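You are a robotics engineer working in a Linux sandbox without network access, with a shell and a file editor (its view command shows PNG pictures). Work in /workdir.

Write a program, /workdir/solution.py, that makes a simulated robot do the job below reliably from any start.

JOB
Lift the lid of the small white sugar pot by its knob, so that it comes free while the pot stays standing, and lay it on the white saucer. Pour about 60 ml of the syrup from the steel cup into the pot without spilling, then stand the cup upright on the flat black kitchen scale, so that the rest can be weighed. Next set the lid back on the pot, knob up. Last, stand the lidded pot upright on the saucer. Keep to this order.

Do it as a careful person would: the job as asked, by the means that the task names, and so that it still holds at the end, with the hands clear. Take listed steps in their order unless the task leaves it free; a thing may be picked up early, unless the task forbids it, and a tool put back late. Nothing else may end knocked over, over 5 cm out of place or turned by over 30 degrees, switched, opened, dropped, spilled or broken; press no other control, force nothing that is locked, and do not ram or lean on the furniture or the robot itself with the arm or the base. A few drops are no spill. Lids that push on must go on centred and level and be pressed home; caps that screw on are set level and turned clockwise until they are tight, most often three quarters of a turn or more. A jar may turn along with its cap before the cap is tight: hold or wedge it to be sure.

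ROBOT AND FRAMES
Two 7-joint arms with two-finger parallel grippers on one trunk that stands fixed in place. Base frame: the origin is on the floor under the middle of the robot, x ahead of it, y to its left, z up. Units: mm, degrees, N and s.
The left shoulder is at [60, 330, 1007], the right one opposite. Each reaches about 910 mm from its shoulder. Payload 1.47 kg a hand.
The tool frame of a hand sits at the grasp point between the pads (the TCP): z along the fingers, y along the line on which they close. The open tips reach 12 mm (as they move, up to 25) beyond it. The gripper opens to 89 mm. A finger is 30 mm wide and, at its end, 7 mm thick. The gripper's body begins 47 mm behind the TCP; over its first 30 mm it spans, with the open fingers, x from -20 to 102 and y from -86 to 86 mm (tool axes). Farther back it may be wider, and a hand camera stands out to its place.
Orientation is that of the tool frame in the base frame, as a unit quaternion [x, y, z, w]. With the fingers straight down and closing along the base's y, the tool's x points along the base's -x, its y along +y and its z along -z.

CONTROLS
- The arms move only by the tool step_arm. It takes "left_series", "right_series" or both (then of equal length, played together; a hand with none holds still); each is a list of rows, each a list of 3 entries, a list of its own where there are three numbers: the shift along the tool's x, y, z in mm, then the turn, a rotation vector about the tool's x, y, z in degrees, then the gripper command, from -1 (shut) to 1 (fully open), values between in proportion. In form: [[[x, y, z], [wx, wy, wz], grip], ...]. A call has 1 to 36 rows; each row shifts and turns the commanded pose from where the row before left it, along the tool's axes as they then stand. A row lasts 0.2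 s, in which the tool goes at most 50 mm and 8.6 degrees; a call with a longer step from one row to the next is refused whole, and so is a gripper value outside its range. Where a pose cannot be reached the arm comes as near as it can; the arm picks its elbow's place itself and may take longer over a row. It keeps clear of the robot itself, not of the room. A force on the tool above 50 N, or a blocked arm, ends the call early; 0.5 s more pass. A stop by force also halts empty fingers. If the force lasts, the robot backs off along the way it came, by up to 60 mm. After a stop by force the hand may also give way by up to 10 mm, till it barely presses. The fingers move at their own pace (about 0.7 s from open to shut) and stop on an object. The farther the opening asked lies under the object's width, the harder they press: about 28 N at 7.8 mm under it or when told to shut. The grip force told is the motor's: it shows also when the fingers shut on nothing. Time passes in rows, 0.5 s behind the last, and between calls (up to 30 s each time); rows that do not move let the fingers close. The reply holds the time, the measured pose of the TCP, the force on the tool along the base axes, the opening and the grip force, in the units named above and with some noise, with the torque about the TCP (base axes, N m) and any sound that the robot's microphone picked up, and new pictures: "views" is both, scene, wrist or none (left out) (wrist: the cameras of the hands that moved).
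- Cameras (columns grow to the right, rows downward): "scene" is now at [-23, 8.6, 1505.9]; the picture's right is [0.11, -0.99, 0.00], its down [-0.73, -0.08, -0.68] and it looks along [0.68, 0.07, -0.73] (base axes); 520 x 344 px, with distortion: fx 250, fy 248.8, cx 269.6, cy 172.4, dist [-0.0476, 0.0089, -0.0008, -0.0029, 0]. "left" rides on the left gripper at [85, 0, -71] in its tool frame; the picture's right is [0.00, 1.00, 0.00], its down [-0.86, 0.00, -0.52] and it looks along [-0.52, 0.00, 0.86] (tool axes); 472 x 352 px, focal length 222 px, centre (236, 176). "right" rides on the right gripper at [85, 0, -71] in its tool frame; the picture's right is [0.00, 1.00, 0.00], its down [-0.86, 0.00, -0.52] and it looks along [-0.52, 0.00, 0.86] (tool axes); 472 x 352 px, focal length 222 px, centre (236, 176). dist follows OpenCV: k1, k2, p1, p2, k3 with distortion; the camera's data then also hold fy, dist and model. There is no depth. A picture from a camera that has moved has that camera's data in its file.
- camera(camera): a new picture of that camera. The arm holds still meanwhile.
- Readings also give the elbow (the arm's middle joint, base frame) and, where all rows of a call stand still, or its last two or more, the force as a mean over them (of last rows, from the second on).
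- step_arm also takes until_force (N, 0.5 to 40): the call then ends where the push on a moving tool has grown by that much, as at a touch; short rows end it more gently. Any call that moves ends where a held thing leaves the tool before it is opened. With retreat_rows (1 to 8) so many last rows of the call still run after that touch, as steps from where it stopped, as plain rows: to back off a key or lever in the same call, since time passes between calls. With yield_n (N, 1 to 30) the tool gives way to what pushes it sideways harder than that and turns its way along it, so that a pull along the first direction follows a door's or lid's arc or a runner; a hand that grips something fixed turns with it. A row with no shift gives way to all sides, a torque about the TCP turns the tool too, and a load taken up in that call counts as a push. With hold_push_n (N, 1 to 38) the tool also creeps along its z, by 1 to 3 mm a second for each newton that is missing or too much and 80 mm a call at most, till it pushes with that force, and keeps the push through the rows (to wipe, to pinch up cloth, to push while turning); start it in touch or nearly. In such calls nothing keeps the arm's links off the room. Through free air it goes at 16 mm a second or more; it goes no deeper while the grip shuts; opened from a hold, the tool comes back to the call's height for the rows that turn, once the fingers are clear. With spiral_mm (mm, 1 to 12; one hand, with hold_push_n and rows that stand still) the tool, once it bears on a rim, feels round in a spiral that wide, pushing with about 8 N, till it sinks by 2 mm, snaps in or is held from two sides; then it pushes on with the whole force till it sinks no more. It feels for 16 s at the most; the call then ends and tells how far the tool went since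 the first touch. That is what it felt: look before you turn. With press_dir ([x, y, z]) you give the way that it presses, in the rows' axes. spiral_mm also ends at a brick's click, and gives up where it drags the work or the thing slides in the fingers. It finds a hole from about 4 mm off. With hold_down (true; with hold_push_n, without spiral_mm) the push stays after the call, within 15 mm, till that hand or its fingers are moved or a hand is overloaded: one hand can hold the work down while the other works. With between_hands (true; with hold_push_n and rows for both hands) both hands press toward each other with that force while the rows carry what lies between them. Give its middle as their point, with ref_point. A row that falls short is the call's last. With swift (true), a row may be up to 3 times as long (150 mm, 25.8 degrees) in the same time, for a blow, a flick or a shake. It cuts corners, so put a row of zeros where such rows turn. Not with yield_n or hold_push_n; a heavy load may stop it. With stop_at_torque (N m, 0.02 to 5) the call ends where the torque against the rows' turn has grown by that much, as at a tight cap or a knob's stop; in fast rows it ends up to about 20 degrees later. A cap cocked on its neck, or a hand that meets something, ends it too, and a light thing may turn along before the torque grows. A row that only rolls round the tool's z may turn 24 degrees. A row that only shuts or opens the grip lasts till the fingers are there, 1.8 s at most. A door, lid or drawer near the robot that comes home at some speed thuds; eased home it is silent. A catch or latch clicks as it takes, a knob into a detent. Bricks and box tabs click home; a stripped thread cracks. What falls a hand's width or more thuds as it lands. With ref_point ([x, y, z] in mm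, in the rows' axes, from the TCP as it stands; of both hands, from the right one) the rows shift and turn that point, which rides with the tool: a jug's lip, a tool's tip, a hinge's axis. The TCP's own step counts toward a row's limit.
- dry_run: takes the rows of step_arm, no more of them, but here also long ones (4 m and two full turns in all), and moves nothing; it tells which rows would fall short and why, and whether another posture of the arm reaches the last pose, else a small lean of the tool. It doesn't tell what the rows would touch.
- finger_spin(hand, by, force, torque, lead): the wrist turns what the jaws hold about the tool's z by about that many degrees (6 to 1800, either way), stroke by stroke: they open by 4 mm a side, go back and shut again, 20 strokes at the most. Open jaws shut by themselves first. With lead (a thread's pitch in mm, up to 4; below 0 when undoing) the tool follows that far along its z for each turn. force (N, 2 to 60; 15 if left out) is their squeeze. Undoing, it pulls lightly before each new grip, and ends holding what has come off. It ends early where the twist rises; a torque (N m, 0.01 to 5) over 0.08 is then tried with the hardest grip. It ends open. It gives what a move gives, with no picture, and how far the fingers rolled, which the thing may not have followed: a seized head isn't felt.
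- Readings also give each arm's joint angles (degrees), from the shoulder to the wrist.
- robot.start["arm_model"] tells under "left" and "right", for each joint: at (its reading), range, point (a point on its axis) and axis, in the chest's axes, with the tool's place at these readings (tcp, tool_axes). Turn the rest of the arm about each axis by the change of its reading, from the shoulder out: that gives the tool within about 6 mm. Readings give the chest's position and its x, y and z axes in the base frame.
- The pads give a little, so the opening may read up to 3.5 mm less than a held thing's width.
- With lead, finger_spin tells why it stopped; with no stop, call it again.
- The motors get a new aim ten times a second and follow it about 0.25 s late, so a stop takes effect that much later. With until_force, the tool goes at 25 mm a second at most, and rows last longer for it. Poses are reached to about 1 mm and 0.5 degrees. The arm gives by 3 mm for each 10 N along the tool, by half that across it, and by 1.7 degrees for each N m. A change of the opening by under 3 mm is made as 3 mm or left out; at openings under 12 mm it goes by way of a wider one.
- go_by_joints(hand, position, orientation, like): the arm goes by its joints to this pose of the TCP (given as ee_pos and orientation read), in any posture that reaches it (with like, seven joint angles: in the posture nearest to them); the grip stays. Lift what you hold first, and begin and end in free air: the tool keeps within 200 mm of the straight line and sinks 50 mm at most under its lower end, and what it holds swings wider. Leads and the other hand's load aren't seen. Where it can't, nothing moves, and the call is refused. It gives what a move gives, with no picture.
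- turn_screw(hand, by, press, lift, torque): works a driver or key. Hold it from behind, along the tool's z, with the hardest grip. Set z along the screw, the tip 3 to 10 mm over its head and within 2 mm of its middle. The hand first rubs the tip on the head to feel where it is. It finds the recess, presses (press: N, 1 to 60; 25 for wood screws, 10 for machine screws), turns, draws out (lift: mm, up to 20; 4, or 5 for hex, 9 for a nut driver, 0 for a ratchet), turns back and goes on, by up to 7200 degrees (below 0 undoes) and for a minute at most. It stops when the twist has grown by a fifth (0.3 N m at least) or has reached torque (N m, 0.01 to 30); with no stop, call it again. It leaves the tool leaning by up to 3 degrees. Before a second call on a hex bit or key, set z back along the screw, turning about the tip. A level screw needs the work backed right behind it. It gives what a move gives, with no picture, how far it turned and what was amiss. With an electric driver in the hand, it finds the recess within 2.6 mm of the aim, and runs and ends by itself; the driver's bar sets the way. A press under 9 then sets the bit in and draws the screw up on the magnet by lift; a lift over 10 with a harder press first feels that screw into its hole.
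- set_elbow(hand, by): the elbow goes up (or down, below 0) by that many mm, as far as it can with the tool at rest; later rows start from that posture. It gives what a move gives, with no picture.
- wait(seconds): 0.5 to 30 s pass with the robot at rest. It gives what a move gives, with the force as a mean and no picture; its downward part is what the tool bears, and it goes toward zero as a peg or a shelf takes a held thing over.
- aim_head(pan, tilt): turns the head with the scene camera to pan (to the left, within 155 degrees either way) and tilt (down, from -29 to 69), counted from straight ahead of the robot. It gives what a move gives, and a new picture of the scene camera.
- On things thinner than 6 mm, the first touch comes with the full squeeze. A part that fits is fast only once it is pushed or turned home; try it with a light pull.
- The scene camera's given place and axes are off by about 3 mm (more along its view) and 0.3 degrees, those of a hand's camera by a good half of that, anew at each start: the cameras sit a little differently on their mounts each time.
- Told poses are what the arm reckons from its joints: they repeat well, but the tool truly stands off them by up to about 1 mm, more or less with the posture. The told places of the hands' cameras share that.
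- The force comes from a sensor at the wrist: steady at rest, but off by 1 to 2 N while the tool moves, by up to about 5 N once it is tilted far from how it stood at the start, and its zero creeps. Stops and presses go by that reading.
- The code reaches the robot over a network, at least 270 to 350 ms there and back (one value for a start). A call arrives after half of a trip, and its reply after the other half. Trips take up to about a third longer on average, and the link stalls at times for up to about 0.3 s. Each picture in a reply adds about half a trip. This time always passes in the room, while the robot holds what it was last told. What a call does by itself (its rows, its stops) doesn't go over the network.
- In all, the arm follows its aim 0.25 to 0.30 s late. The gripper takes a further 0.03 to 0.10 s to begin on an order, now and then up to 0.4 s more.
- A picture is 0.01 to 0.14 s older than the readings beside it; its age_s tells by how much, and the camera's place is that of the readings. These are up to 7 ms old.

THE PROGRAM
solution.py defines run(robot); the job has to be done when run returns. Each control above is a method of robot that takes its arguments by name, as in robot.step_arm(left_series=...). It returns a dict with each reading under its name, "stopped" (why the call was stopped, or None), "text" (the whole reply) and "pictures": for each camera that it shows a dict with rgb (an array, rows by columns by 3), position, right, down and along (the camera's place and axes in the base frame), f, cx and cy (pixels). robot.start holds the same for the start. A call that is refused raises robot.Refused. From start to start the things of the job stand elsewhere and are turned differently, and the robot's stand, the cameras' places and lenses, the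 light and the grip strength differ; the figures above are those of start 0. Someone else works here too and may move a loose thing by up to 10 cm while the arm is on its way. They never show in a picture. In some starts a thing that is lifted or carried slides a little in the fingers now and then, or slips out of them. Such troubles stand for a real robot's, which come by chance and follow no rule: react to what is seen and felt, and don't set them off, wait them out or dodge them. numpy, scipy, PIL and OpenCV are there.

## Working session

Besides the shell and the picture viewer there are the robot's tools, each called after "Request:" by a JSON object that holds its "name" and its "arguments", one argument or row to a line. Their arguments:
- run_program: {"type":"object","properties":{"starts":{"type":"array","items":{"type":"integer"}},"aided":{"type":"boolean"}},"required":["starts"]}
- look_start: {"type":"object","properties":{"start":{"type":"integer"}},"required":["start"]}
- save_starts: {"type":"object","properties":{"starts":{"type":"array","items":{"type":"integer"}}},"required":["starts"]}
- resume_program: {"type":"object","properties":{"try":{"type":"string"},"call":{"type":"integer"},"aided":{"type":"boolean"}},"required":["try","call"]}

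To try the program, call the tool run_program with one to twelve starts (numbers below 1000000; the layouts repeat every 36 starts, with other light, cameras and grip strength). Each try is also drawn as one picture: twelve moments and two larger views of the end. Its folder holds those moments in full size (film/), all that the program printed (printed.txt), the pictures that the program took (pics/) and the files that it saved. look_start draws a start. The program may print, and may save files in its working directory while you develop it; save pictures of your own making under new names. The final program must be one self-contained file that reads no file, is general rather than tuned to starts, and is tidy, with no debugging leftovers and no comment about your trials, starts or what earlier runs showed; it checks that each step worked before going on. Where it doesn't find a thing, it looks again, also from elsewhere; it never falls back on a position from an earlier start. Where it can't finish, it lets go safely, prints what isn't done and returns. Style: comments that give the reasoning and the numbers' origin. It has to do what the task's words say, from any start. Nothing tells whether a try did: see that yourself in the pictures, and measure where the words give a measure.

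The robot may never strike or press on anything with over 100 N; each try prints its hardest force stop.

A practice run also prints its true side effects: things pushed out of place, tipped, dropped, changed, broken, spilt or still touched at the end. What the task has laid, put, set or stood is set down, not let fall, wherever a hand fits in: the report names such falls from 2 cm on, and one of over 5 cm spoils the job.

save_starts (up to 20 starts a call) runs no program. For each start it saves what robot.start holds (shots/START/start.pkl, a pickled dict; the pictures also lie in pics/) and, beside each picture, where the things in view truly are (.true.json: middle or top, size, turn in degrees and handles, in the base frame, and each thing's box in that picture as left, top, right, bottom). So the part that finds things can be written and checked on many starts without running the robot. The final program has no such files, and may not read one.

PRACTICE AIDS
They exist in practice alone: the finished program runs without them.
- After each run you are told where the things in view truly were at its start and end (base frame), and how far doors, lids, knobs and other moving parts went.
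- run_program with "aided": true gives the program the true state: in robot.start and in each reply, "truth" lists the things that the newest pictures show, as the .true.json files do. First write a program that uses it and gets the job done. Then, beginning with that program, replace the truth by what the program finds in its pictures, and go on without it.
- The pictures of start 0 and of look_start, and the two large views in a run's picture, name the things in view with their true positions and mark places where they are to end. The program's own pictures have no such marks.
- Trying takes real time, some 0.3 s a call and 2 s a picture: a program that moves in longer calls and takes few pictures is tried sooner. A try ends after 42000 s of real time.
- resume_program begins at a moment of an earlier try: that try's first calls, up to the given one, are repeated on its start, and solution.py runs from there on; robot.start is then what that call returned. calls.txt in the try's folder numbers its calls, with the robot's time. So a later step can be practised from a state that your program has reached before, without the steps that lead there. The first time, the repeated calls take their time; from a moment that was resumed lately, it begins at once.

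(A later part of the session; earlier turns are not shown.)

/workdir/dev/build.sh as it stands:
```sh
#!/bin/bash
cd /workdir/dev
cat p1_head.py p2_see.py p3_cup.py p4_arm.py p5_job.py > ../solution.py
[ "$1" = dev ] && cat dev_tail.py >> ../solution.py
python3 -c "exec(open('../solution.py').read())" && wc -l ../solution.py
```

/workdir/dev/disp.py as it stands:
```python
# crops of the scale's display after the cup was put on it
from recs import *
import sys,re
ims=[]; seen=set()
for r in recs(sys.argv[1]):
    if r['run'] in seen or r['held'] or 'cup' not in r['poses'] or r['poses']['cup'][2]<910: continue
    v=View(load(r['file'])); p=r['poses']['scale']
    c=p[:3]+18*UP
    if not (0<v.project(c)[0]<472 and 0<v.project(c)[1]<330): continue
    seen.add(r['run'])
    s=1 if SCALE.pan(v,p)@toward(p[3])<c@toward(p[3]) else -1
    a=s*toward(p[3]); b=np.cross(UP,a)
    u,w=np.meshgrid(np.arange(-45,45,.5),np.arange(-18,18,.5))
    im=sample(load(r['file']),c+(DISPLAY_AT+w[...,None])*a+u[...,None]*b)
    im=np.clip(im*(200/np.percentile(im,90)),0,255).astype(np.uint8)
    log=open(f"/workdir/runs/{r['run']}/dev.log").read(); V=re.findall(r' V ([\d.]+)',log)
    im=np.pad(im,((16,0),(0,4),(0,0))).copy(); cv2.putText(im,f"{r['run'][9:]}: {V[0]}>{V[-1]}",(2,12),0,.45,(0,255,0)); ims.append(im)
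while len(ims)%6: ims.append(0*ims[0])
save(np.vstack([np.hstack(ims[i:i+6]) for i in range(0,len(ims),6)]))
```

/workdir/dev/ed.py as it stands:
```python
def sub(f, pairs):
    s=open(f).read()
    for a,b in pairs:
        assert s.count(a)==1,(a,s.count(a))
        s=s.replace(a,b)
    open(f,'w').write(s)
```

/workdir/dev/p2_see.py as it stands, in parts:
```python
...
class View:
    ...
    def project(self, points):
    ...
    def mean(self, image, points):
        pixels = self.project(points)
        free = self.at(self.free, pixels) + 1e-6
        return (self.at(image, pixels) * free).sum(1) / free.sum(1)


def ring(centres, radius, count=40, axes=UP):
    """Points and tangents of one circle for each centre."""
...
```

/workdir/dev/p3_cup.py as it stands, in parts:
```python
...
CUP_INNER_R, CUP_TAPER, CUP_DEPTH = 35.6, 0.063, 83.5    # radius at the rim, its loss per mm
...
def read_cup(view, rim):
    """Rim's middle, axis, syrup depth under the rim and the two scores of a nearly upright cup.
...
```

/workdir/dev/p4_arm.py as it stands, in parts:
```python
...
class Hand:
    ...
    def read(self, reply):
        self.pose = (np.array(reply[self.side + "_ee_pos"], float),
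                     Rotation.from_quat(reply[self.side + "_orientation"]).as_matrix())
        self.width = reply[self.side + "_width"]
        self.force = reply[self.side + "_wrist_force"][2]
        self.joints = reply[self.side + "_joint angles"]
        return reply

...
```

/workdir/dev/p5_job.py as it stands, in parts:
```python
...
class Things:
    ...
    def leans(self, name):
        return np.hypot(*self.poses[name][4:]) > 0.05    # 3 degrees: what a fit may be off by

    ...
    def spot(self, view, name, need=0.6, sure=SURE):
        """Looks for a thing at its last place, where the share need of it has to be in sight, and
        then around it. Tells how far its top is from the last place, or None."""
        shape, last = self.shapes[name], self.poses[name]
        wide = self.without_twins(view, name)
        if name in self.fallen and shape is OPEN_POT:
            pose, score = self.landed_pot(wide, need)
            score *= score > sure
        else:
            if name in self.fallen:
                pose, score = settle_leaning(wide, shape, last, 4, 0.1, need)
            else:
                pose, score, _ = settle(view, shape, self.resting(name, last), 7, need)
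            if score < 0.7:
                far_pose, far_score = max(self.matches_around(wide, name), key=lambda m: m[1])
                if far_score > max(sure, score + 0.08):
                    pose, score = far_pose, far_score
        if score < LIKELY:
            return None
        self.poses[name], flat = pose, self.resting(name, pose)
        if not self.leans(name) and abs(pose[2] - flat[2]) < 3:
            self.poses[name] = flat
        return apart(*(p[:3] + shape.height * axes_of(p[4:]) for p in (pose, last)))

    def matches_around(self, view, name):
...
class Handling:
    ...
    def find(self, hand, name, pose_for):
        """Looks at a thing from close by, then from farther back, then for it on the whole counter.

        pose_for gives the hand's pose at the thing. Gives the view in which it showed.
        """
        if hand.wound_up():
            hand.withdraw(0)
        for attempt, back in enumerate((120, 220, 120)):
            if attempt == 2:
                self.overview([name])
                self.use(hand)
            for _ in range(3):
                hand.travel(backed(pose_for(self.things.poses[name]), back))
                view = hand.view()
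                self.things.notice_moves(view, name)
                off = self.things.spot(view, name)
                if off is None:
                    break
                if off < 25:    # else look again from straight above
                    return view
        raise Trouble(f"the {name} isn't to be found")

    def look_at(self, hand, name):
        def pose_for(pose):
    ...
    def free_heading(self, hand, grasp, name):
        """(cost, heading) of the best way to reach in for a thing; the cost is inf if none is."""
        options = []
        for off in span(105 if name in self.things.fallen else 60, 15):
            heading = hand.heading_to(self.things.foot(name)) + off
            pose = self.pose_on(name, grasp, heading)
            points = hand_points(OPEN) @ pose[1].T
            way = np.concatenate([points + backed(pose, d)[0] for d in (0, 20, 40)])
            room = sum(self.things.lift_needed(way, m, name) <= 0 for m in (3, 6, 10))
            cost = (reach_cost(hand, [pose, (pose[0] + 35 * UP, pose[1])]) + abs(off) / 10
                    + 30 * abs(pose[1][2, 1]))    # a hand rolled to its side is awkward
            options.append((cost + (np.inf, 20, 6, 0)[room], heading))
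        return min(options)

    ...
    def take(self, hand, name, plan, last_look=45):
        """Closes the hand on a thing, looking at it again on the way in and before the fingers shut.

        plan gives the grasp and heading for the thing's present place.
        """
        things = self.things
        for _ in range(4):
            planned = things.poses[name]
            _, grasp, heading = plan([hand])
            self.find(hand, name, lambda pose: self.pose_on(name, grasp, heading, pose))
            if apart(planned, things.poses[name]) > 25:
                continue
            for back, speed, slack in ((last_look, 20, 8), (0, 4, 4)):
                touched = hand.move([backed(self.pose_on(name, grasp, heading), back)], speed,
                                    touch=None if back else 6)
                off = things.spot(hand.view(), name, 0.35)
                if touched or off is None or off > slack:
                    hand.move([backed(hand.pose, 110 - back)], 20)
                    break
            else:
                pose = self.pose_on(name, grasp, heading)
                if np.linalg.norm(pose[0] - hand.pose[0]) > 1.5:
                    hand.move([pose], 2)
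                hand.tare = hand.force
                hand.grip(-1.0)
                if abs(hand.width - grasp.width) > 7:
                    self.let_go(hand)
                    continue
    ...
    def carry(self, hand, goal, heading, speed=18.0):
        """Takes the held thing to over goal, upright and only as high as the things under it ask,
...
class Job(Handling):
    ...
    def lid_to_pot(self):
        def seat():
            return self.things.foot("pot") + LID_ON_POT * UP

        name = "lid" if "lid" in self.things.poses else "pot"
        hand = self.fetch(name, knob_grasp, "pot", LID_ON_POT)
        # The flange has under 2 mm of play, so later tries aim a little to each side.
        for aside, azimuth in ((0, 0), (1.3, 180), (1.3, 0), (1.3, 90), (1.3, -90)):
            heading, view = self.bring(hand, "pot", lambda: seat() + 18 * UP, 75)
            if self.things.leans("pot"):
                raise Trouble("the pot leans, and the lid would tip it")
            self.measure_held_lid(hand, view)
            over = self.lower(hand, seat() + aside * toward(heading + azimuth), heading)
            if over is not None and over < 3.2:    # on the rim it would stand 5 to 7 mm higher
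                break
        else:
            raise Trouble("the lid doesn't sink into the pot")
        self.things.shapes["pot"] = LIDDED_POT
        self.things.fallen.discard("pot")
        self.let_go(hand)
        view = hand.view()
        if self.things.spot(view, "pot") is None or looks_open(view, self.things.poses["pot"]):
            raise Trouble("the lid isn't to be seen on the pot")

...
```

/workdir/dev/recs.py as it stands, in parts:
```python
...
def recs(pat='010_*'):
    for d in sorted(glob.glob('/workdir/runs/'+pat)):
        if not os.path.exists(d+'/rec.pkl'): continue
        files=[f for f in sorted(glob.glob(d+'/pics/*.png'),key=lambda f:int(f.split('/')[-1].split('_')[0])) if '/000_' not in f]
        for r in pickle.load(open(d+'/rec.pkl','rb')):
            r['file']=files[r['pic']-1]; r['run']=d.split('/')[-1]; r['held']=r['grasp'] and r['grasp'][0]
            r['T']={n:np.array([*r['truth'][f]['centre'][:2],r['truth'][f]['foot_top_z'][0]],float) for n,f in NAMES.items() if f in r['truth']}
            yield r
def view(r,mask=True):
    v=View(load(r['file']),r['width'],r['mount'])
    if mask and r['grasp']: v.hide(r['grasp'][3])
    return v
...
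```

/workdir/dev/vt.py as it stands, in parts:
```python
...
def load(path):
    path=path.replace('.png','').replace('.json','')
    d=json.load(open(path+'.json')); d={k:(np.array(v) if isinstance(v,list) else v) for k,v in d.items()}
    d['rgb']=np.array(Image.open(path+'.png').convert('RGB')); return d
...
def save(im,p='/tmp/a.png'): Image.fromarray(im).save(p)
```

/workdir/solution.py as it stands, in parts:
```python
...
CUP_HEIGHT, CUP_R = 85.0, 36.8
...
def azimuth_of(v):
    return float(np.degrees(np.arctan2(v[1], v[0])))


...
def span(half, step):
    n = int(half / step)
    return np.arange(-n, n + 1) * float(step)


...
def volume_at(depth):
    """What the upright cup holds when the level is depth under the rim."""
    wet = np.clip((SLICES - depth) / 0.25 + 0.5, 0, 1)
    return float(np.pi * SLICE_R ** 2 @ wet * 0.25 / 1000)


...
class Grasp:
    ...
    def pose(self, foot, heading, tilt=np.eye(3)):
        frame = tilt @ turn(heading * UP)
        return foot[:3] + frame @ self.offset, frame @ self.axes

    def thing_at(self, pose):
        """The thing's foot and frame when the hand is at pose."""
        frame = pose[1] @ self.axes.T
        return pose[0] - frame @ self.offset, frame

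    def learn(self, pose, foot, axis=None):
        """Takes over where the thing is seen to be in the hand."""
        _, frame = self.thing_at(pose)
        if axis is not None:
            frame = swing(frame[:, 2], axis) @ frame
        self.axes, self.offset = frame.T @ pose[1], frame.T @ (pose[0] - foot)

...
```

```bash
cd /workdir/runs; cat 020_start63/dev.log | cut -c1-170 | sed -n 5,16p
```

```text
264s c13 p5 spot pot off 1.7 [639.3 344.2 914.5  -2. ][ -2.5 -32.8] sc 0.70 seen 1.00 T[639, 327, 886]t24 err 17.2
269s c15 p6 spot pot off 5.2 [635.3 332.3 910.7  -2. ][ -2.8 -21.8] sc 0.63 seen 0.74 T[639, 327, 886]t24 err 6.5
281s c20 p7 spot pot off 5.6 [639.2 341.6 912.8  -2. ][ -2.8 -27.9] sc 0.87 seen 1.00 T[639, 327, 886]t24 err 14.6
284s c22 p8 spot pot off 1.6 [639.4 344.1 914.6  -2. ][ -2.9 -33.1] sc 0.75 seen 1.00 T[639, 327, 886]t24 err 17.1
288s c24 p9 spot pot off 6.0 [634.2 333.4 911.2  -2. ][ -2.8 -23.4] sc 0.63 seen 0.76 T[639, 327, 886]t24 err 8.0
300s c29 p10 spot pot off 6.9 [639.  340.3 912.2  -2. ][ -2.4 -26.3] sc 0.87 seen 1.00 T[639, 327, 886]t24 err 13.3
303s c31 p11 spot pot off 1.6 [639.1 343.5 914.3  -2. ][ -2.4 -32.2] sc 0.74 seen 1.00 T[639, 327, 886]t24 err 16.5
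307s c33 p12 spot pot off 0.9 [639.7 342.2 913.3  -2. ][ -2.6 -29.5] sc 0.63 seen 0.98 T[639, 327, 886]t24 err 15.2
312s c35 p12 grip w 79.2 z 976.3
314s c36 p12 take left pot w 77.7 gf 23.7 pitch 52 spare 125 q [-18.2, 35.6, 53.3, 90.1, -73.6, 99.0, 119.5] mount [ 2.3  0.  -0.9]
322s c38 p12 lower pot over 9.6 dxy [-0.1  0.9] F [-0.5, 1.3, -1.0] w 76.8
338s c45 p13 MOVED pot [639.0, 327.0, 941.0] [644.0, 280.0, 932.0] tilt 0
```

```bash
cd /workdir/dev; ./build.sh dev
```

```text
1568 ../solution.py
```

Request:
{"name": "run_program", "arguments": {
  "starts": [70,71,72,73,74,75,76,77,78,79,80,81],
  "aided": true
}}

```text
start 70: the program ran to its end; ended at 282 s after 148 calls; force stops 0; side effects: none; picture: runs/021_start70/film.png
truly, at the start (base frame, mm): sugar bowl lid middle [320.0, 461.0, 976.0], turned 45.0 degrees; steel grounds cup middle [632.0, 465.0, 943.0], turned 128.0 degrees; sugar bowl middle [320.0, 461.0, 932.0], turned 45.0 degrees; kitchen scale pan top [533.0, 151.0, 918.0], turned 135.0 degrees; kitchen scale middle [546.0, 164.0, 909.0], turned 135.0 degrees; kitchen scale tare button middle [568.0, 264.0, 919.0], slid to -0.0 (shut 0.0, open 2.0); paper cup middle [369.0, 793.0, 956.0], turned 45.0 degrees
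truly, at the end (base frame, mm): sugar bowl lid middle [137.0, 595.0, 982.0], turned 104.0 degrees; saucer middle [137.0, 595.0, 910.0], turned 140.0 degrees; steel grounds cup middle [535.0, 151.0, 961.0], turned 89.0 degrees; sugar bowl middle [137.0, 596.0, 939.0], turned 105.0 degrees; kitchen scale pan top [533.0, 151.0, 918.0], turned 135.0 degrees; paper cup middle [369.0, 793.0, 956.0], turned 45.0 degrees; kitchen scale tare button middle [568.0, 264.0, 919.0], slid to -0.0 (shut 0.0, open 2.0)
truly, parts that move: kitchen scale tare button slides from 0 (shut) to 2 (open) mm: -0 at the start, -0 to -0 on the way, -0 at the end; top near back drawers near drawer slides from 0 (shut) to 475 (open) mm: 0 at the start, 0 to 0 on the way, 0 at the end; second near back drawers near drawer slides from 0 (shut) to 475 (open) mm: 0 at the start, 0 to 0 on the way, 0 at the end
214s c113 p35 TROUBLE the pot slipped out of the fingers
226s c121 p36 MOVED pot [320.0, 461.0, 932.0] [270.0, 500.0, 932.0] tilt 0
226s c121 p36 MOVED lid [320.0, 461.0, 976.0] [270.0, 499.0, 976.0] tilt 0
Done, with about 60 ml poured.

start 71: the program ran to its end; ended at 245 s after 132 calls; force stops 0; side effects: none; picture: runs/021_start71/film.png
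truly, at the start (base frame, mm): sugar bowl lid middle [680.0, 157.0, 976.0], turned 0.0 degrees; saucer middle [627.0, 421.0, 910.0], turned -20.0 degrees; steel grounds cup middle [562.0, 75.0, 943.0], turned 50.0 degrees; sugar bowl middle [680.0, 157.0, 932.0], turned 0.0 degrees; kitchen scale pan top [612.0, -213.0, 918.0], turned 90.0 degrees
truly, at the end (base frame, mm): sugar bowl lid middle [628.0, 420.0, 982.0], turned 25.0 degrees; saucer middle [627.0, 421.0, 910.0], turned -20.0 degrees; steel grounds cup middle [612.0, -214.0, 961.0], turned 32.0 degrees; sugar bowl middle [628.0, 420.0, 939.0], turned 24.0 degrees; kitchen scale pan top [612.0, -213.0, 918.0], turned 90.0 degrees
truly, parts that move: kitchen scale tare button slides from 0 (shut) to 2 (open) mm: -0 at the start, -0 to -0 on the way, -0 at the end; top near back drawers near drawer slides from 0 (shut) to 475 (open) mm: 0 at the start, 0 to 0 on the way, 0 at the end; second near back drawers near drawer slides from 0 (shut) to 475 (open) mm: 0 at the start, 0 to 0 on the way, 0 at the end
Done, with about 61 ml poured.

start 72: the program ran to its end; ended at 266 s after 132 calls; force stops 0; side effects: none; picture: runs/021_start72/film.png
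truly, at the start (base frame, mm): sugar bowl lid middle [580.0, 100.0, 976.0], turned 0.0 degrees; saucer middle [536.0, 367.0, 910.0], turned 99.0 degrees; steel grounds cup middle [531.0, -120.0, 943.0], turned -66.0 degrees; sugar bowl middle [580.0, 100.0, 932.0], turned 0.0 degrees; kitchen scale pan top [512.0, -270.0, 918.0], turned 90.0 degrees; kitchen scale middle [530.0, -270.0, 909.0], turned 90.0 degrees
truly, at the end (base frame, mm): sugar bowl lid middle [537.0, 368.0, 982.0], turned 27.0 degrees; saucer middle [536.0, 367.0, 910.0], turned 99.0 degrees; steel grounds cup middle [511.0, -270.0, 961.0], turned -47.0 degrees; sugar bowl middle [538.0, 369.0, 939.0], turned 28.0 degrees; kitchen scale pan top [512.0, -270.0, 918.0], turned 90.0 degrees; kitchen scale middle [530.0, -270.0, 909.0], turned 90.0 degrees
truly, parts that move: kitchen scale tare button slides from 0 (shut) to 2 (open) mm: -0 at the start, -0 to -0 on the way, -0 at the end; top near back drawers near drawer slides from 0 (shut) to 475 (open) mm: 0 at the start, 0 to 0 on the way, 0 at the end; second near back drawers near drawer slides from 0 (shut) to 475 (open) mm: 0 at the start, 0 to 0 on the way, 0 at the end
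Done, with about 62 ml poured.

start 73: the program ran to its end; ended at 236 s after 121 calls; force stops 0; side effects: none; picture: runs/021_start73/film.png
truly, at the start (base frame, mm): sugar bowl lid middle [680.0, 190.0, 976.0], turned 0.0 degrees; saucer middle [775.0, 383.0, 910.0], turned -154.0 degrees; steel grounds cup middle [574.0, 137.0, 943.0], turned -92.0 degrees; sugar bowl middle [680.0, 190.0, 932.0], turned 0.0 degrees; kitchen scale pan top [612.0, -180.0, 918.0], turned 90.0 degrees; kitchen scale middle [630.0, -180.0, 909.0], turned 90.0 degrees; kitchen scale tare button middle [716.0, -125.0, 919.0], slid to -0.0 (shut 0.0, open 2.0)
truly, at the end (base frame, mm): sugar bowl lid middle [776.0, 383.0, 982.0], turned 17.0 degrees; saucer middle [775.0, 383.0, 910.0], turned -155.0 degrees; steel grounds cup middle [611.0, -181.0, 961.0], turned -116.0 degrees; sugar bowl middle [776.0, 382.0, 939.0], turned 16.0 degrees; kitchen scale pan top [612.0, -180.0, 918.0], turned 90.0 degrees
truly, parts that move: kitchen scale tare button slides from 0 (shut) to 2 (open) mm: -0 at the start, -0 to -0 on the way, -0 at the end; top near back drawers near drawer slides from 0 (shut) to 475 (open) mm: 0 at the start, 0 to 0 on the way, 0 at the end; second near back drawers near drawer slides from 0 (shut) to 475 (open) mm: 0 at the start, 0 to 0 on the way, 0 at the end
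Done, with about 56 ml poured.

start 74: the program ran to its end; ended at 239 s after 123 calls; force stops 0; side effects: none; picture: runs/021_start74/film.png
truly, at the start (base frame, mm): sugar bowl lid middle [680.0, 250.0, 976.0], turned 0.0 degrees; saucer middle [628.0, 417.0, 910.0], turned 43.0 degrees; steel grounds cup middle [476.0, 187.0, 943.0], turned 145.0 degrees; sugar bowl middle [680.0, 250.0, 932.0], turned 0.0 degrees; kitchen scale pan top [612.0, -120.0, 918.0], turned 90.0 degrees; kitchen scale middle [630.0, -120.0, 909.0], turned 90.0 degrees
truly, at the end (base frame, mm): sugar bowl lid middle [630.0, 417.0, 982.0], turned 17.0 degrees; saucer middle [628.0, 417.0, 910.0], turned 43.0 degrees; steel grounds cup middle [613.0, -120.0, 961.0], turned 119.0 degrees; sugar bowl middle [630.0, 417.0, 939.0], turned 17.0 degrees; kitchen scale pan top [612.0, -120.0, 918.0], turned 90.0 degrees
truly, parts that move: kitchen scale tare button slides from 0 (shut) to 2 (open) mm: -0 at the start, -0 to -0 on the way, -0 at the end; top near back drawers near drawer slides from 0 (shut) to 475 (open) mm: 0 at the start, 0 to 0 on the way, 0 at the end; second near back drawers near drawer slides from 0 (shut) to 475 (open) mm: 0 at the start, 0 to 0 on the way, 0 at the end
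Done, with about 57 ml poured.

start 75: the program ran to its end; ended at 239 s after 122 calls; force stops 0; side effects: none; picture: runs/021_start75/film.png
truly, at the start (base frame, mm): sugar bowl lid middle [581.0, 100.0, 976.0], turned 0.0 degrees; saucer middle [565.0, 386.0, 910.0], turned 4.0 degrees; steel grounds cup middle [481.0, -86.0, 943.0], turned -27.0 degrees; sugar bowl middle [581.0, 100.0, 932.0], turned 0.0 degrees; kitchen scale pan top [513.0, -270.0, 918.0], turned 90.0 degrees; kitchen scale middle [531.0, -270.0, 909.0], turned 90.0 degrees; kitchen scale tare button middle [617.0, -215.0, 919.0], slid to -0.0 (shut 0.0, open 2.0)
truly, at the end (base frame, mm): sugar bowl lid middle [567.0, 386.0, 982.0], turned 27.0 degrees; saucer middle [565.0, 386.0, 910.0], turned 4.0 degrees; steel grounds cup middle [514.0, -271.0, 961.0], turned -35.0 degrees; sugar bowl middle [567.0, 385.0, 939.0], turned 30.0 degrees; kitchen scale pan top [513.0, -270.0, 918.0], turned 90.0 degrees; kitchen scale middle [531.0, -270.0, 909.0], turned 90.0 degrees
truly, parts that move: kitchen scale tare button slides from 0 (shut) to 2 (open) mm: -0 at the start, -0 to -0 on the way, -0 at the end; top near back drawers near drawer slides from 0 (shut) to 475 (open) mm: 0 at the start, 0 to 0 on the way, 0 at the end; second near back drawers near drawer slides from 0 (shut) to 475 (open) mm: 0 at the start, 0 to 0 on the way, 0 at the end
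Done, with about 59 ml poured.

start 76: the program ran to its end; ended at 232 s after 119 calls; force stops 0; side effects: none; picture: runs/021_start76/film.png
truly, at the start (base frame, mm): sugar bowl lid middle [680.0, 303.0, 976.0], turned 0.0 degrees; saucer middle [520.0, 378.0, 910.0], turned 8.0 degrees; steel grounds cup middle [629.0, 135.0, 943.0], turned 73.0 degrees; sugar bowl middle [680.0, 303.0, 932.0], turned 0.0 degrees; kitchen scale pan top [612.0, -67.0, 918.0], turned 90.0 degrees
truly, at the end (base frame, mm): sugar bowl lid middle [521.0, 379.0, 982.0], turned 8.0 degrees; saucer middle [520.0, 378.0, 910.0], turned 8.0 degrees; steel grounds cup middle [612.0, -68.0, 961.0], turned 56.0 degrees; sugar bowl middle [521.0, 379.0, 939.0], turned 8.0 degrees; kitchen scale pan top [612.0, -67.0, 918.0], turned 90.0 degrees
truly, parts that move: kitchen scale tare button slides from 0 (shut) to 2 (open) mm: -0 at the start, -0 to -0 on the way, -0 at the end; top near back drawers near drawer slides from 0 (shut) to 475 (open) mm: 0 at the start, 0 to 0 on the way, 0 at the end; second near back drawers near drawer slides from 0 (shut) to 475 (open) mm: 0 at the start, 0 to 0 on the way, 0 at the end
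Done, with about 61 ml poured.

start 77: the program ran to its end; ended at 273 s after 131 calls; force stops 0; side effects: none; picture: runs/021_start77/film.png
truly, at the start (base frame, mm): sugar bowl lid middle [565.0, 50.0, 976.0], turned 0.0 degrees; saucer middle [487.0, 335.0, 910.0], turned 157.0 degrees; steel grounds cup middle [460.0, -130.0, 943.0], turned -43.0 degrees; sugar bowl middle [565.0, 50.0, 932.0], turned 0.0 degrees; kitchen scale pan top [497.0, -320.0, 918.0], turned 90.0 degrees
truly, at the end (base frame, mm): sugar bowl lid middle [488.0, 335.0, 982.0], turned 29.0 degrees; saucer middle [487.0, 335.0, 910.0], turned 157.0 degrees; steel grounds cup middle [499.0, -321.0, 961.0], turned -51.0 degrees; sugar bowl middle [487.0, 335.0, 939.0], turned 30.0 degrees; kitchen scale pan top [497.0, -320.0, 918.0], turned 90.0 degrees; kitchen scale middle [515.0, -320.0, 909.0], turned 90.0 degrees; kitchen scale tare button middle [601.0, -265.0, 919.0], slid to -0.0 (shut 0.0, open 2.0)
truly, parts that move: kitchen scale tare button slides from 0 (shut) to 2 (open) mm: -0 at the start, -0 to -0 on the way, -0 at the end; top near back drawers near drawer slides from 0 (shut) to 475 (open) mm: 0 at the start, 0 to 0 on the way, 0 at the end; second near back drawers near drawer slides from 0 (shut) to 475 (open) mm: 0 at the start, 0 to 0 on the way, 0 at the end
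Done, with about 61 ml poured.

start 78: the program ran to its end; ended at 237 s after 122 calls; force stops 0; side effects: none; picture: runs/021_start78/film.png
truly, at the start (base frame, mm): sugar bowl lid middle [581.0, 100.0, 976.0], turned 0.0 degrees; saucer middle [680.0, 280.0, 910.0], turned -33.0 degrees; steel grounds cup middle [752.0, -100.0, 943.0], turned 115.0 degrees; sugar bowl middle [581.0, 100.0, 932.0], turned 0.0 degrees; kitchen scale pan top [513.0, -270.0, 918.0], turned 90.0 degrees
truly, at the end (base frame, mm): sugar bowl lid middle [681.0, 280.0, 982.0], turned 20.0 degrees; saucer middle [680.0, 280.0, 910.0], turned -33.0 degrees; steel grounds cup middle [513.0, -271.0, 961.0], turned 94.0 degrees; sugar bowl middle [681.0, 280.0, 939.0], turned 21.0 degrees; kitchen scale pan top [513.0, -270.0, 918.0], turned 90.0 degrees; kitchen scale middle [531.0, -270.0, 909.0], turned 90.0 degrees
truly, parts that move: kitchen scale tare button slides from 0 (shut) to 2 (open) mm: -0 at the start, -0 to -0 on the way, -0 at the end; top near back drawers near drawer slides from 0 (shut) to 475 (open) mm: 0 at the start, 0 to 0 on the way, 0 at the end; second near back drawers near drawer slides from 0 (shut) to 475 (open) mm: 0 at the start, 0 to 0 on the way, 0 at the end
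Done, with about 57 ml poured.

start 79: the program ran to its end; ended at 240 s after 122 calls; force stops 0; side effects: none; picture: runs/021_start79/film.png
truly, at the start (base frame, mm): sugar bowl lid middle [555.0, 150.0, 976.0], turned 0.0 degrees; saucer middle [610.0, 362.0, 910.0], turned 102.0 degrees; steel grounds cup middle [693.0, 92.0, 943.0], turned 27.0 degrees; sugar bowl middle [555.0, 150.0, 932.0], turned 0.0 degrees; kitchen scale pan top [487.0, -220.0, 918.0], turned 90.0 degrees; kitchen scale middle [505.0, -220.0, 909.0], turned 90.0 degrees; kitchen scale tare button middle [591.0, -165.0, 919.0], slid to -0.0 (shut 0.0, open 2.0)
truly, at the end (base frame, mm): sugar bowl lid middle [612.0, 362.0, 982.0], turned 23.0 degrees; saucer middle [610.0, 362.0, 910.0], turned 102.0 degrees; steel grounds cup middle [487.0, -220.0, 961.0], turned -4.0 degrees; sugar bowl middle [613.0, 362.0, 939.0], turned 23.0 degrees; kitchen scale pan top [487.0, -220.0, 918.0], turned 90.0 degrees; kitchen scale middle [505.0, -220.0, 909.0], turned 90.0 degrees
truly, parts that move: kitchen scale tare button slides from 0 (shut) to 2 (open) mm: -0 at the start, -0 to -0 on the way, -0 at the end; top near back drawers near drawer slides from 0 (shut) to 475 (open) mm: 0 at the start, 0 to 0 on the way, 0 at the end; second near back drawers near drawer slides from 0 (shut) to 475 (open) mm: 0 at the start, 0 to 0 on the way, 0 at the end
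Done, with about 58 ml poured.

start 80: the program ran to its end; ended at 312 s after 145 calls; force stops 0; side effects: none; picture: runs/021_start80/film.png
truly, at the start (base frame, mm): sugar bowl lid middle [680.0, 289.0, 976.0], turned 0.0 degrees; saucer middle [728.0, 576.0, 910.0], turned -59.0 degrees; steel grounds cup middle [638.0, 118.0, 943.0], turned 107.0 degrees; sugar bowl middle [680.0, 289.0, 932.0], turned 0.0 degrees; kitchen scale pan top [612.0, -81.0, 918.0], turned 90.0 degrees; kitchen scale middle [630.0, -81.0, 909.0], turned 90.0 degrees
truly, at the end (base frame, mm): sugar bowl lid middle [726.0, 575.0, 982.0], turned 26.0 degrees; saucer middle [728.0, 576.0, 910.0], turned -59.0 degrees; steel grounds cup middle [612.0, -82.0, 961.0], turned 90.0 degrees; sugar bowl middle [727.0, 575.0, 939.0], turned 25.0 degrees; kitchen scale pan top [612.0, -81.0, 918.0], turned 90.0 degrees
truly, parts that move: kitchen scale tare button slides from 0 (shut) to 2 (open) mm: -0 at the start, -0 to -0 on the way, -0 at the end; top near back drawers near drawer slides from 0 (shut) to 475 (open) mm: 0 at the start, 0 to 0 on the way, 0 at the end; second near back drawers near drawer slides from 0 (shut) to 475 (open) mm: 0 at the start, 0 to 0 on the way, 0 at the end
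Done, with about 63 ml poured.

start 81: the program ran to its end; ended at 276 s after 134 calls; force stops 0; side effects: none; picture: runs/021_start81/film.png
truly, at the start (base frame, mm): sugar bowl lid middle [777.0, 50.0, 976.0], turned 0.0 degrees; saucer middle [839.0, 217.0, 910.0], turned -89.0 degrees; steel grounds cup middle [843.0, -49.0, 943.0], turned -9.0 degrees; sugar bowl middle [777.0, 50.0, 932.0], turned 0.0 degrees; kitchen scale pan top [709.0, -320.0, 918.0], turned 90.0 degrees
truly, at the end (base frame, mm): sugar bowl lid middle [839.0, 217.0, 982.0], turned 13.0 degrees; saucer middle [839.0, 217.0, 910.0], turned -89.0 degrees; steel grounds cup middle [709.0, -321.0, 961.0], turned -43.0 degrees; sugar bowl middle [839.0, 216.0, 939.0], turned 14.0 degrees; kitchen scale pan top [709.0, -320.0, 918.0], turned 90.0 degrees
truly, parts that move: kitchen scale tare button slides from 0 (shut) to 2 (open) mm: -0 at the start, -0 to -0 on the way, -0 at the end; top near back drawers near drawer slides from 0 (shut) to 475 (open) mm: 0 at the start, 0 to 0 on the way, 0 at the end; second near back drawers near drawer slides from 0 (shut) to 475 (open) mm: 0 at the start, 0 to 0 on the way, 0 at the end
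Done, with about 59 ml poured.
```

```bash
cd /workdir/dev; sed -i 's/^    s=1 if SCALE.pan.*/    s=1/' disp.py; python3 disp.py '021_*'; cd ../runs; for d in 021_*; do echo $d $(grep -o " V [0-9.]*" $d/dev.log | awk '{printf "%s ",$2}') tips: $(grep " tip " $d/dev.log | awk '{printf "%s/%s ",$5,$NF}'); done
```

```text
021_start70 138.8 147.9 85.4 87.8 tips: True/60.8
021_start71 149.6 87.0 88.6 89.0 tips: True/60.4
021_start72 149.6 95.9 87.0 87.4 tips: True/60.4 True/61.7
021_start73 149.2 91.9 93.1 tips: True/60.5
021_start74 149.6 91.5 93.1 tips: True/60.4
021_start75 150.0 90.2 91.5 tips: True/60.3
021_start76 148.7 88.2 88.2 tips: True/60.6
021_start77 150.0 94.3 89.0 89.4 tips: True/60.3 True/61.2
021_start78 149.6 91.0 92.3 tips: True/60.4
021_start79 149.2 89.0 91.0 tips: True/60.5
021_start80 149.2 146.6 146.6 96.4 84.2 85.8 tips: False/60.5 True/60.5 True/61.9
021_start81 148.7 92.3 87.8 89.4 tips: True/60.6 True/61.3
```

View /tmp/a.png

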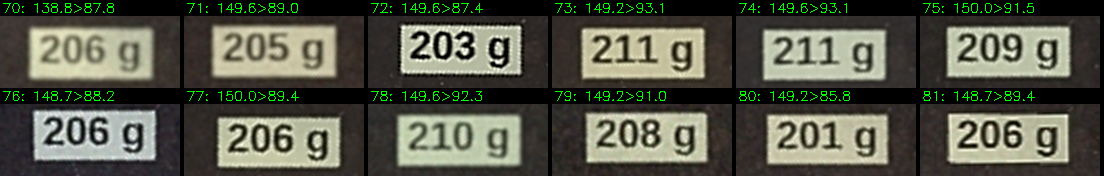

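```bash
cd /workdir/dev; cat > t25.py <<'E'
from recs import *
import re
ims=[];seen=set()
for r in recs('021_*'):
    if r['held']!='cup' or r['run'] in seen: continue
    log=open(f"/workdir/runs/{r['run']}/dev.log").read()
    ps=[int(p) for p in re.findall(r' p(\d+) read_cup',log)]
    if r['pic']!=ps[0]: continue
    seen.add(r['run']); v=view(r,False)
    rim=r['grasp'][3][:20].mean(0)
    c,ax,d,a,b=read_cup(v,rim)
    im=cv2.resize(v.picture['rgb'],None,fx=2,fy=2,interpolation=cv2.INTER_CUBIC)
    im=(255*(im/255.)**.6).astype(np.uint8)
    for dd,col in ((d,(0,255,0)),):
        P=ring((c-dd*ax)[None],CUP_INNER_R-CUP_TAPER*dd,24)[0][0]
        for x,y in v.project(P)*2: cv2.circle(im,(int(x),int(y)),1,col,-1)
    x,y=(v.project(c)*2).astype(int); im=np.pad(im,((200,200),(200,200),(0,0)))[y+200-190:y+200+150,x+200-170:x+200+170].copy()
    cv2.putText(im,f"{r['run'][9:]} {d:.1f}",(2,14),0,.5,(0,255,0)); ims.append(im)
save(np.vstack([np.hstack(ims[i:i+6]) for i in range(0,12,6)]))
E
python3 t25.py; python3 - <<'E'
import json,glob
f=glob.glob('/workdir/shots/0/pics/*scene.true.json')[0]
for t in json.load(open(f)):
    if 'cup' in t['name']: print(t)
E
```

```text
Traceback (most recent call last):
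  File "<stdin>", line 4, in <module>
TypeError: string indices must be integers, not 'str'
```

View /tmp/a.png

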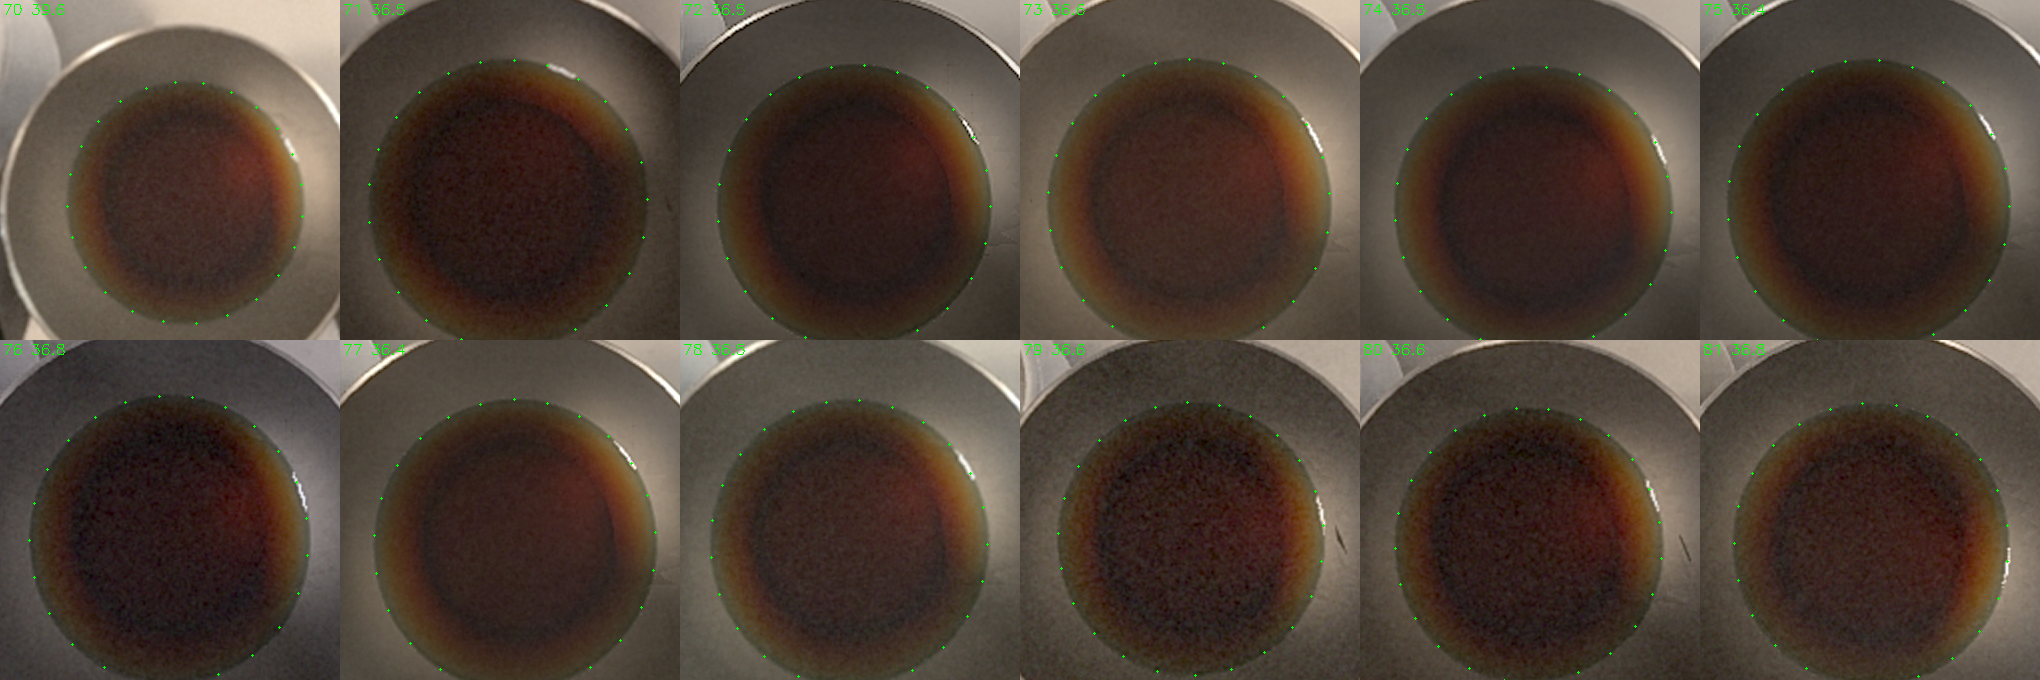

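```bash
cd /workdir/runs; sed -n '/take .* cup/,/lower cup/p' 021_start70/dev.log | cut -c1-190; sed -n '/take left pot/,$p' 021_start70/dev.log | cut -c1-170 | head -12; sed -n '/take .* cup/,/lower cup/p' 021_start80/dev.log | cut -c1-170 | head -12; grep -h "set_elbow" 021_*/q.log | head -5; grep -h "lower pot\|lower lid\|lower cup" 021_*/dev.log | awk '{printf "%s%s ",substr($5,1,1),$7} END {print ""}'
```

```text
84s c44 p14 take left cup w 69.8 gf 27.8 pitch 45 spare 293 q [-5.2, 3.8, -6.2, 136.8, 10.9, -5.6, -9.7] mount [ 0.2  0.4 -0.7]
90s c47 p15 spot pot off 0.7 [320.4 461.9 900.    0. ] sc 0.76 seen 0.92 T[320, 461, 900]t0 err 1.0
93s c49 p16 read_cup shift [ -0.7   2.2 -13.9] tilt [-3.   2.7] depth 39.6 V 138.8 sc 0.55 0.86 foot [367.7 374.8 904.5] T[365, 376, 900]t2
99s c52 p17 read_cup shift [ 1.2 -1.2 -4.2] tilt [ 2.  -2.2] depth 37.0 V 147.9 sc 0.99 0.85 foot [361.6 379.5 913.6] T[363, 377, 911]t2
105s c53 p17 LOW ELBOW left [-209.0, 457.1, 1016.9]
105s c54 p18 still_in_place True rim 0.5 sc 1.00 tilt 41.8 pot 0.89 lip z 1016 q6 64.6 T[344, 413, 943]t42
109s c55 p18 LOW ELBOW left [-215.1, 439.0, 970.9]
109s c56 p19 still_in_place True rim 0.5 sc 1.00 tilt 51.7 pot 0.82 lip z 1004 q6 62.9 T[343, 413, 940]t52
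111s c57 p19 LOW ELBOW left [-219.0, 428.0, 974.0]
111s c58 p20 still_in_place True rim 0.6 sc 1.00 tilt 54.5 pot 0.77 lip z 1002 q6 60.1 T[345, 413, 941]t55
114s c59 p20 LOW ELBOW left [-222.0, 415.9, 968.0]
114s c60 p21 still_in_place True rim 0.8 sc 1.00 tilt 58.1 pot 0.79 lip z 999 q6 58.8 T[343, 413, 942]t59
116s c61 p21 LOW ELBOW left [-228.2, 395.1, 967.9]
121s c62 p21 LOW ELBOW left [-227.9, 396.0, 967.9]
123s c63 p21 LOW ELBOW left [-217.1, 429.1, 1052.0]
125s c64 p21 LOW ELBOW left [-217.1, 429.1, 1052.0]
130s c65 p21 tip True way [ 51.7 116.7] radial 27 to 60.8
132s c67 p22 read_cup shift [0.5 0.8 0.5] tilt [-0.1 -0.1] depth 55.6 V 85.4 sc 0.99 0.88 foot [364.5 377.7 908.4] T[364, 377, 908]t0
138s c69 p23 spot scale off 0.5 [547.6 163.8 900.   45.2] sc 0.92 seen 0.81 T[546, 164, 900]t0 err 1.7
141s c71 p24 read_cup shift [ 0.9  0.1 -0.1] tilt [0.2 0.5] depth 54.9 V 87.8 sc 1.00 0.86 foot [502.8 164.3 932.7] T[502, 165, 932]t1
149s c73 p24 lower cup over 0.5 dxy [0.9 0.6] F [0.7, -0.2, 0.0] w 71.6
210s c111 p35 take left pot w 85.6 gf 27.7 pitch 25 spare 455 q [-1.0, -63.4, -25.5, 167.5, -34.3, 51.5, 25.5] mount [ 0.2  0.4 -0.7]
214s c113 p35 STOP stopped in row 5 (left hand): the held thing left the tool; the commanded pose is now the measured one
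214s c113 p35 TROUBLE the pot slipped out of the fingers
Trouble: the pot slipped out of the fingers
217s c115 p35 grip w 76.9 z 976.5
218s c116 p35 rise (np.float64(-51.07481097398238), 1.5) True z 976.4 w 76.9
226s c121 p36 MOVED pot [320.0, 461.0, 932.0] [270.0, 500.0, 932.0] tilt 0
226s c121 p36 MOVED lid [320.0, 461.0, 976.0] [270.0, 499.0, 976.0] tilt 0
226s c121 p36 spot pot off 0.9 [271.6 501.8 900.    0. ] sc 0.88 seen 9.00 T[270, 500, 900]t0 err 2.3
233s c125 p37 spot saucer off 0.1 [137.7 595.9 900.    0. ] sc 0.94 seen 1.00 T[137, 595, 900]t0 err 1.1
237s c128 p38 spot pot off 2.1 [270.6 500.9 900.    0. ] sc 0.89 seen 9.00 T[270, 500, 900]t0 err 1.1
240s c130 p39 spot pot off 1.2 [267.4 498.  898.3   0. ][2.6 1.4] sc 0.68 seen 9.00 T[270, 500, 900]t0 err 3.2
90s c43 p14 take left cup w 69.2 gf 27.9 pitch 45 spare 265 q [17.3, 8.4, 1.2, 130.7, -11.0, -4.0, 10.0] mount [ 1.3  0.1 -3.1]
94s c46 p15 spot pot off 0.5 [681.3 288.9 900.    0. ] sc 0.65 seen 0.95 T[680, 289, 900]t0 err 1.4
98s c48 p16 read_cup shift [ 0.6 -0.4  0.2] tilt [ 0.6 -0.7] depth 36.6 V 149.2 sc 0.90 0.89 foot [673.9 194.5 915.5] T[673, 194, 915]t1
104s c50 p17 still_in_place True rim 1.0 sc 0.88 tilt 41.6 pot 0.96 lip z 1016 q6 18.1 T[677, 236, 945]t42
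109s c52 p18 still_in_place False rim 1.9 sc 0.89 tilt 51.7 pot 0.89 lip z 1005 q6 24.8 T[676, 234, 943]t52
118s c55 p18 tip False way [21.2 86.2] radial -4 to 60.5
121s c57 p19 read_cup shift [-0.  -0.   0.1] tilt [0.3 0.2] depth 37.4 V 146.6 sc 0.89 0.94 foot [674.5 193.5 908.3] T[674, 194, 908]t0
124s c60 p20 spot pot off 0.3 [681.3 289.2 900.    0. ] sc 0.65 seen 0.93 T[680, 289, 900]t0 err 1.4
128s c62 p21 read_cup shift [-0.3  0.3 -0.2] tilt [-0.2  0.8] depth 37.4 V 146.6 sc 0.90 0.94 foot [675.8 193.  916.2] T[675, 194, 915]t1
134s c64 p22 still_in_place True rim 0.4 sc 0.88 tilt 41.6 pot 0.96 lip z 1017 q6 17.8 T[676, 235, 945]t41
138s c66 p23 still_in_place True rim 0.5 sc 0.89 tilt 51.7 pot 0.85 lip z 1006 q6 23.9 T[677, 236, 943]t51
141s c68 p24 still_in_place True rim 1.1 sc 0.89 tilt 55.0 pot 0.75 lip z 1002 q6 27.0 T[676, 236, 943]t54
c91 l [136, 596, 966] q [-31, -80, -35, 168, -50, 70, 39] w 19.5 F [-0.3, 0.9, -0.5] set_elbow
c96 l [624, 420, 965] q [47, 8, -57, 121, 13, 30, -9] w 19.1 F [-0.2, 0.5, -0.1] set_elbow
c122 l [659, 294, 997] q [42, 10, -39, 112, 0, 36, 14] w 84.6 F [0.0, 0.7, -3.1] set_elbow
c74 l [530, 13, 955] q [98, 8, -62, 127, -60, 24, 92] w 69.1 F [-0.4, -0.6, -1.7] set_elbow
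c86 l [771, 382, 965] q [-24, 34, 27, 83, -22, 42, 12] w 19.2 F [0.1, -0.2, -0.7] set_elbow
l0.1 c0.5 l0.1 p4.5 l-0.4 c-0.3 l-0.4 p0.6 l0.3 c1.2 l0.8 p1.5 l-0.8 c0.3 l-0.5 p1.0 l-0.7 c1.2 l-0.1 p1.2 l-0.0 c0.5 l-0.3 p0.5 l0.7 c0.9 l-0.1 p1.7 l0.7 c2.0 l0.2 p2.4 l-0.2 c0.5 l-0.2 p7.0 l-0.6 c-0.2 l0.3 p0.1 l-0.2 c0.5 l-1.5 p1.2 l-0.4 c0.3 l-0.4 p2.1 
```

```bash
cd /workdir/dev; python3 - <<'E'
from ed import sub
sub('p5_job.py',[
('''        for _ in range(3):
            self.robot.wait(seconds=1.5)    # the surface comes to rest
            foot, frame = hand.grasp.thing_at(hand.pose)
            rim, axis, depth, *scores = read_cup(hand.view(), foot + CUP_HEIGHT * frame[:, 2])
            if min(scores) < 0.4:
                continue
            hand.grasp.learn(hand.pose, rim - CUP_HEIGHT * axis, axis)
            if axis[2] > np.cos(np.radians(4)):
                self.left_over = volume_at(depth)
                return
            self.carry(hand, foot, azimuth_of(frame[:, 0]))    # rights it
''','''        for _ in range(4):
            self.robot.wait(seconds=1.5)    # the surface comes to rest
            foot, frame = hand.grasp.thing_at(hand.pose)
            expected = foot + CUP_HEIGHT * frame[:, 2]
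            rim, axis, depth, *scores = read_cup(hand.view(), expected)
            if min(scores) < 0.4:
                continue
            hand.grasp.learn(hand.pose, rim - CUP_HEIGHT * axis, axis)
            # The rim is sought within 10 mm, so a fit near that bound may be a poor one.
            if axis[2] > np.cos(np.radians(4)) and np.linalg.norm(rim - expected) < 8:
                self.left_over = volume_at(depth)
                return
            self.carry(hand, foot, azimuth_of(frame[:, 0]))    # makes up for the slide or swing
'''),
('''            self.poses[name] = flat
''','''            self.poses[name] = flat
            self.fallen.discard(name)
'''),
('''        for off in span(105 if name in self.things.fallen else 60, 15):''','''        for off in span(105, 15):'''),
('''                    + 30 * abs(pose[1][2, 1]))    # a hand rolled to its side is awkward
''','''                    + 30 * abs(pose[1][2, 1])    # a hand rolled to its side is awkward
                    + 40 * (abs(off) > 60 and not self.things.leans(name)))    # so is a bent wrist
'''),
('''        self.things.fallen.discard("pot")
''',''),
('so later tries aim a little','so further attempts aim a little'),
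])
E
./build.sh; awk 'length>100{n++; if(length>105) m++} END{print n,m}' ../solution.py; python3 -m pyflakes ../solution.py 2>&1 | head; python3 - <<'E'
import re
s=open('/workdir/solution.py').read()
names=set(re.findall(r'\b[A-Z][A-Z_]{2,}\b',s))|set(re.findall(r'def (\w+)',s))
print([n for n in names if len(re.findall(r'\b'+n+r'\b',s))<2])
for i,l in enumerate(s.splitlines(),1):
    if len(l)>100: print(i,len(l),l.strip()[:70])
E
```

```text
1487 ../solution.py
27 4
python3.13: No module named pyflakes
['WELL_R', 'INTER_CUBIC', 'INTER_LINEAR']
1 102 """Pour 60 ml of syrup into the sugar pot: lid off, pour, cup on the s
65 102 """A pose: the foot, a fourth number that depends on the shape, and th
193 101 along = f[..., 0] * (t[..., 1] ** 2 - t[..., 0] ** 2) - 2 * f[..., 1] 
259 101 along, free = view.edges(view.broad, *ring(poses[:, :3] + self.height 
364 103 best, _ = climb(score(view.sharp), max(found, key=lambda f: f[1])[0], 
379 103 """Places of a thing standing at middle's height within radius of it: 
505 104 p = np.column_stack([np.tile(found, (len(g), 1)), g[:, :1] * ahead + g
506 101 starts.append(climb(both, p[level_score(p).argmax()], [0.3, 0.3, 0.4, 
586 103 """The way through poses cut into rows of at most speed mm and spin de
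609 101 # calls, and weighed once the pads have come down to the rim's width: 
777 102 """For the open pot when it leans, and a touch would tip it: here each
787 101 # What a thing may stand on: (name, within what radius, how high in it
789 101 SUPPORTS = {"lid": [("pot", 35, LID_ON_POT + 2, 0.2), ("saucer", 70, L
831 106 return max((settle(view, OPEN_POT, pose, 3, need)[:2] for pose in pose
835 103 """Pot, lid and cup have nearly the same diameter, so each is sought w
848 103 if n != name and (name == "pot" or "lid" not in (n, name))]    # a lid
850 104 if score > 0.44 and all(apart(pose, p) > 60 for p in others):    # fro
974 102 height = self.things.shapes[name].height + (90 if name == "scale" else
975 105 poses = [(pose[:3] + height * UP, aimed(hand.heading_to(pose), p)) for
981 101 """The hand's pose for a grasp of a thing; that of the knob also serve
984 104 return grasp.pose(pose[:3] + (grasp.name != name) * LID_ON_POT * axis,
1016 101 """Closes the hand on a thing, looking at it again on the way in and b
1128 105 """Stands the held thing on a free place nearby. Between the things th
1136 107 room = sum(self.things.lift_needed(grasp.points_at(pose), m) <= m + 1 
1224 103 return self.transfer_plan(name, make_grasp, self.things.foot(support) 
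1293 106 edge = seat() + (self.taken_from - seat()) * FLAT * 130 / max(apart(se
1347 107 for more, _, poses in self.pour_ways(hand, grasp, self.things.foot("cu
```

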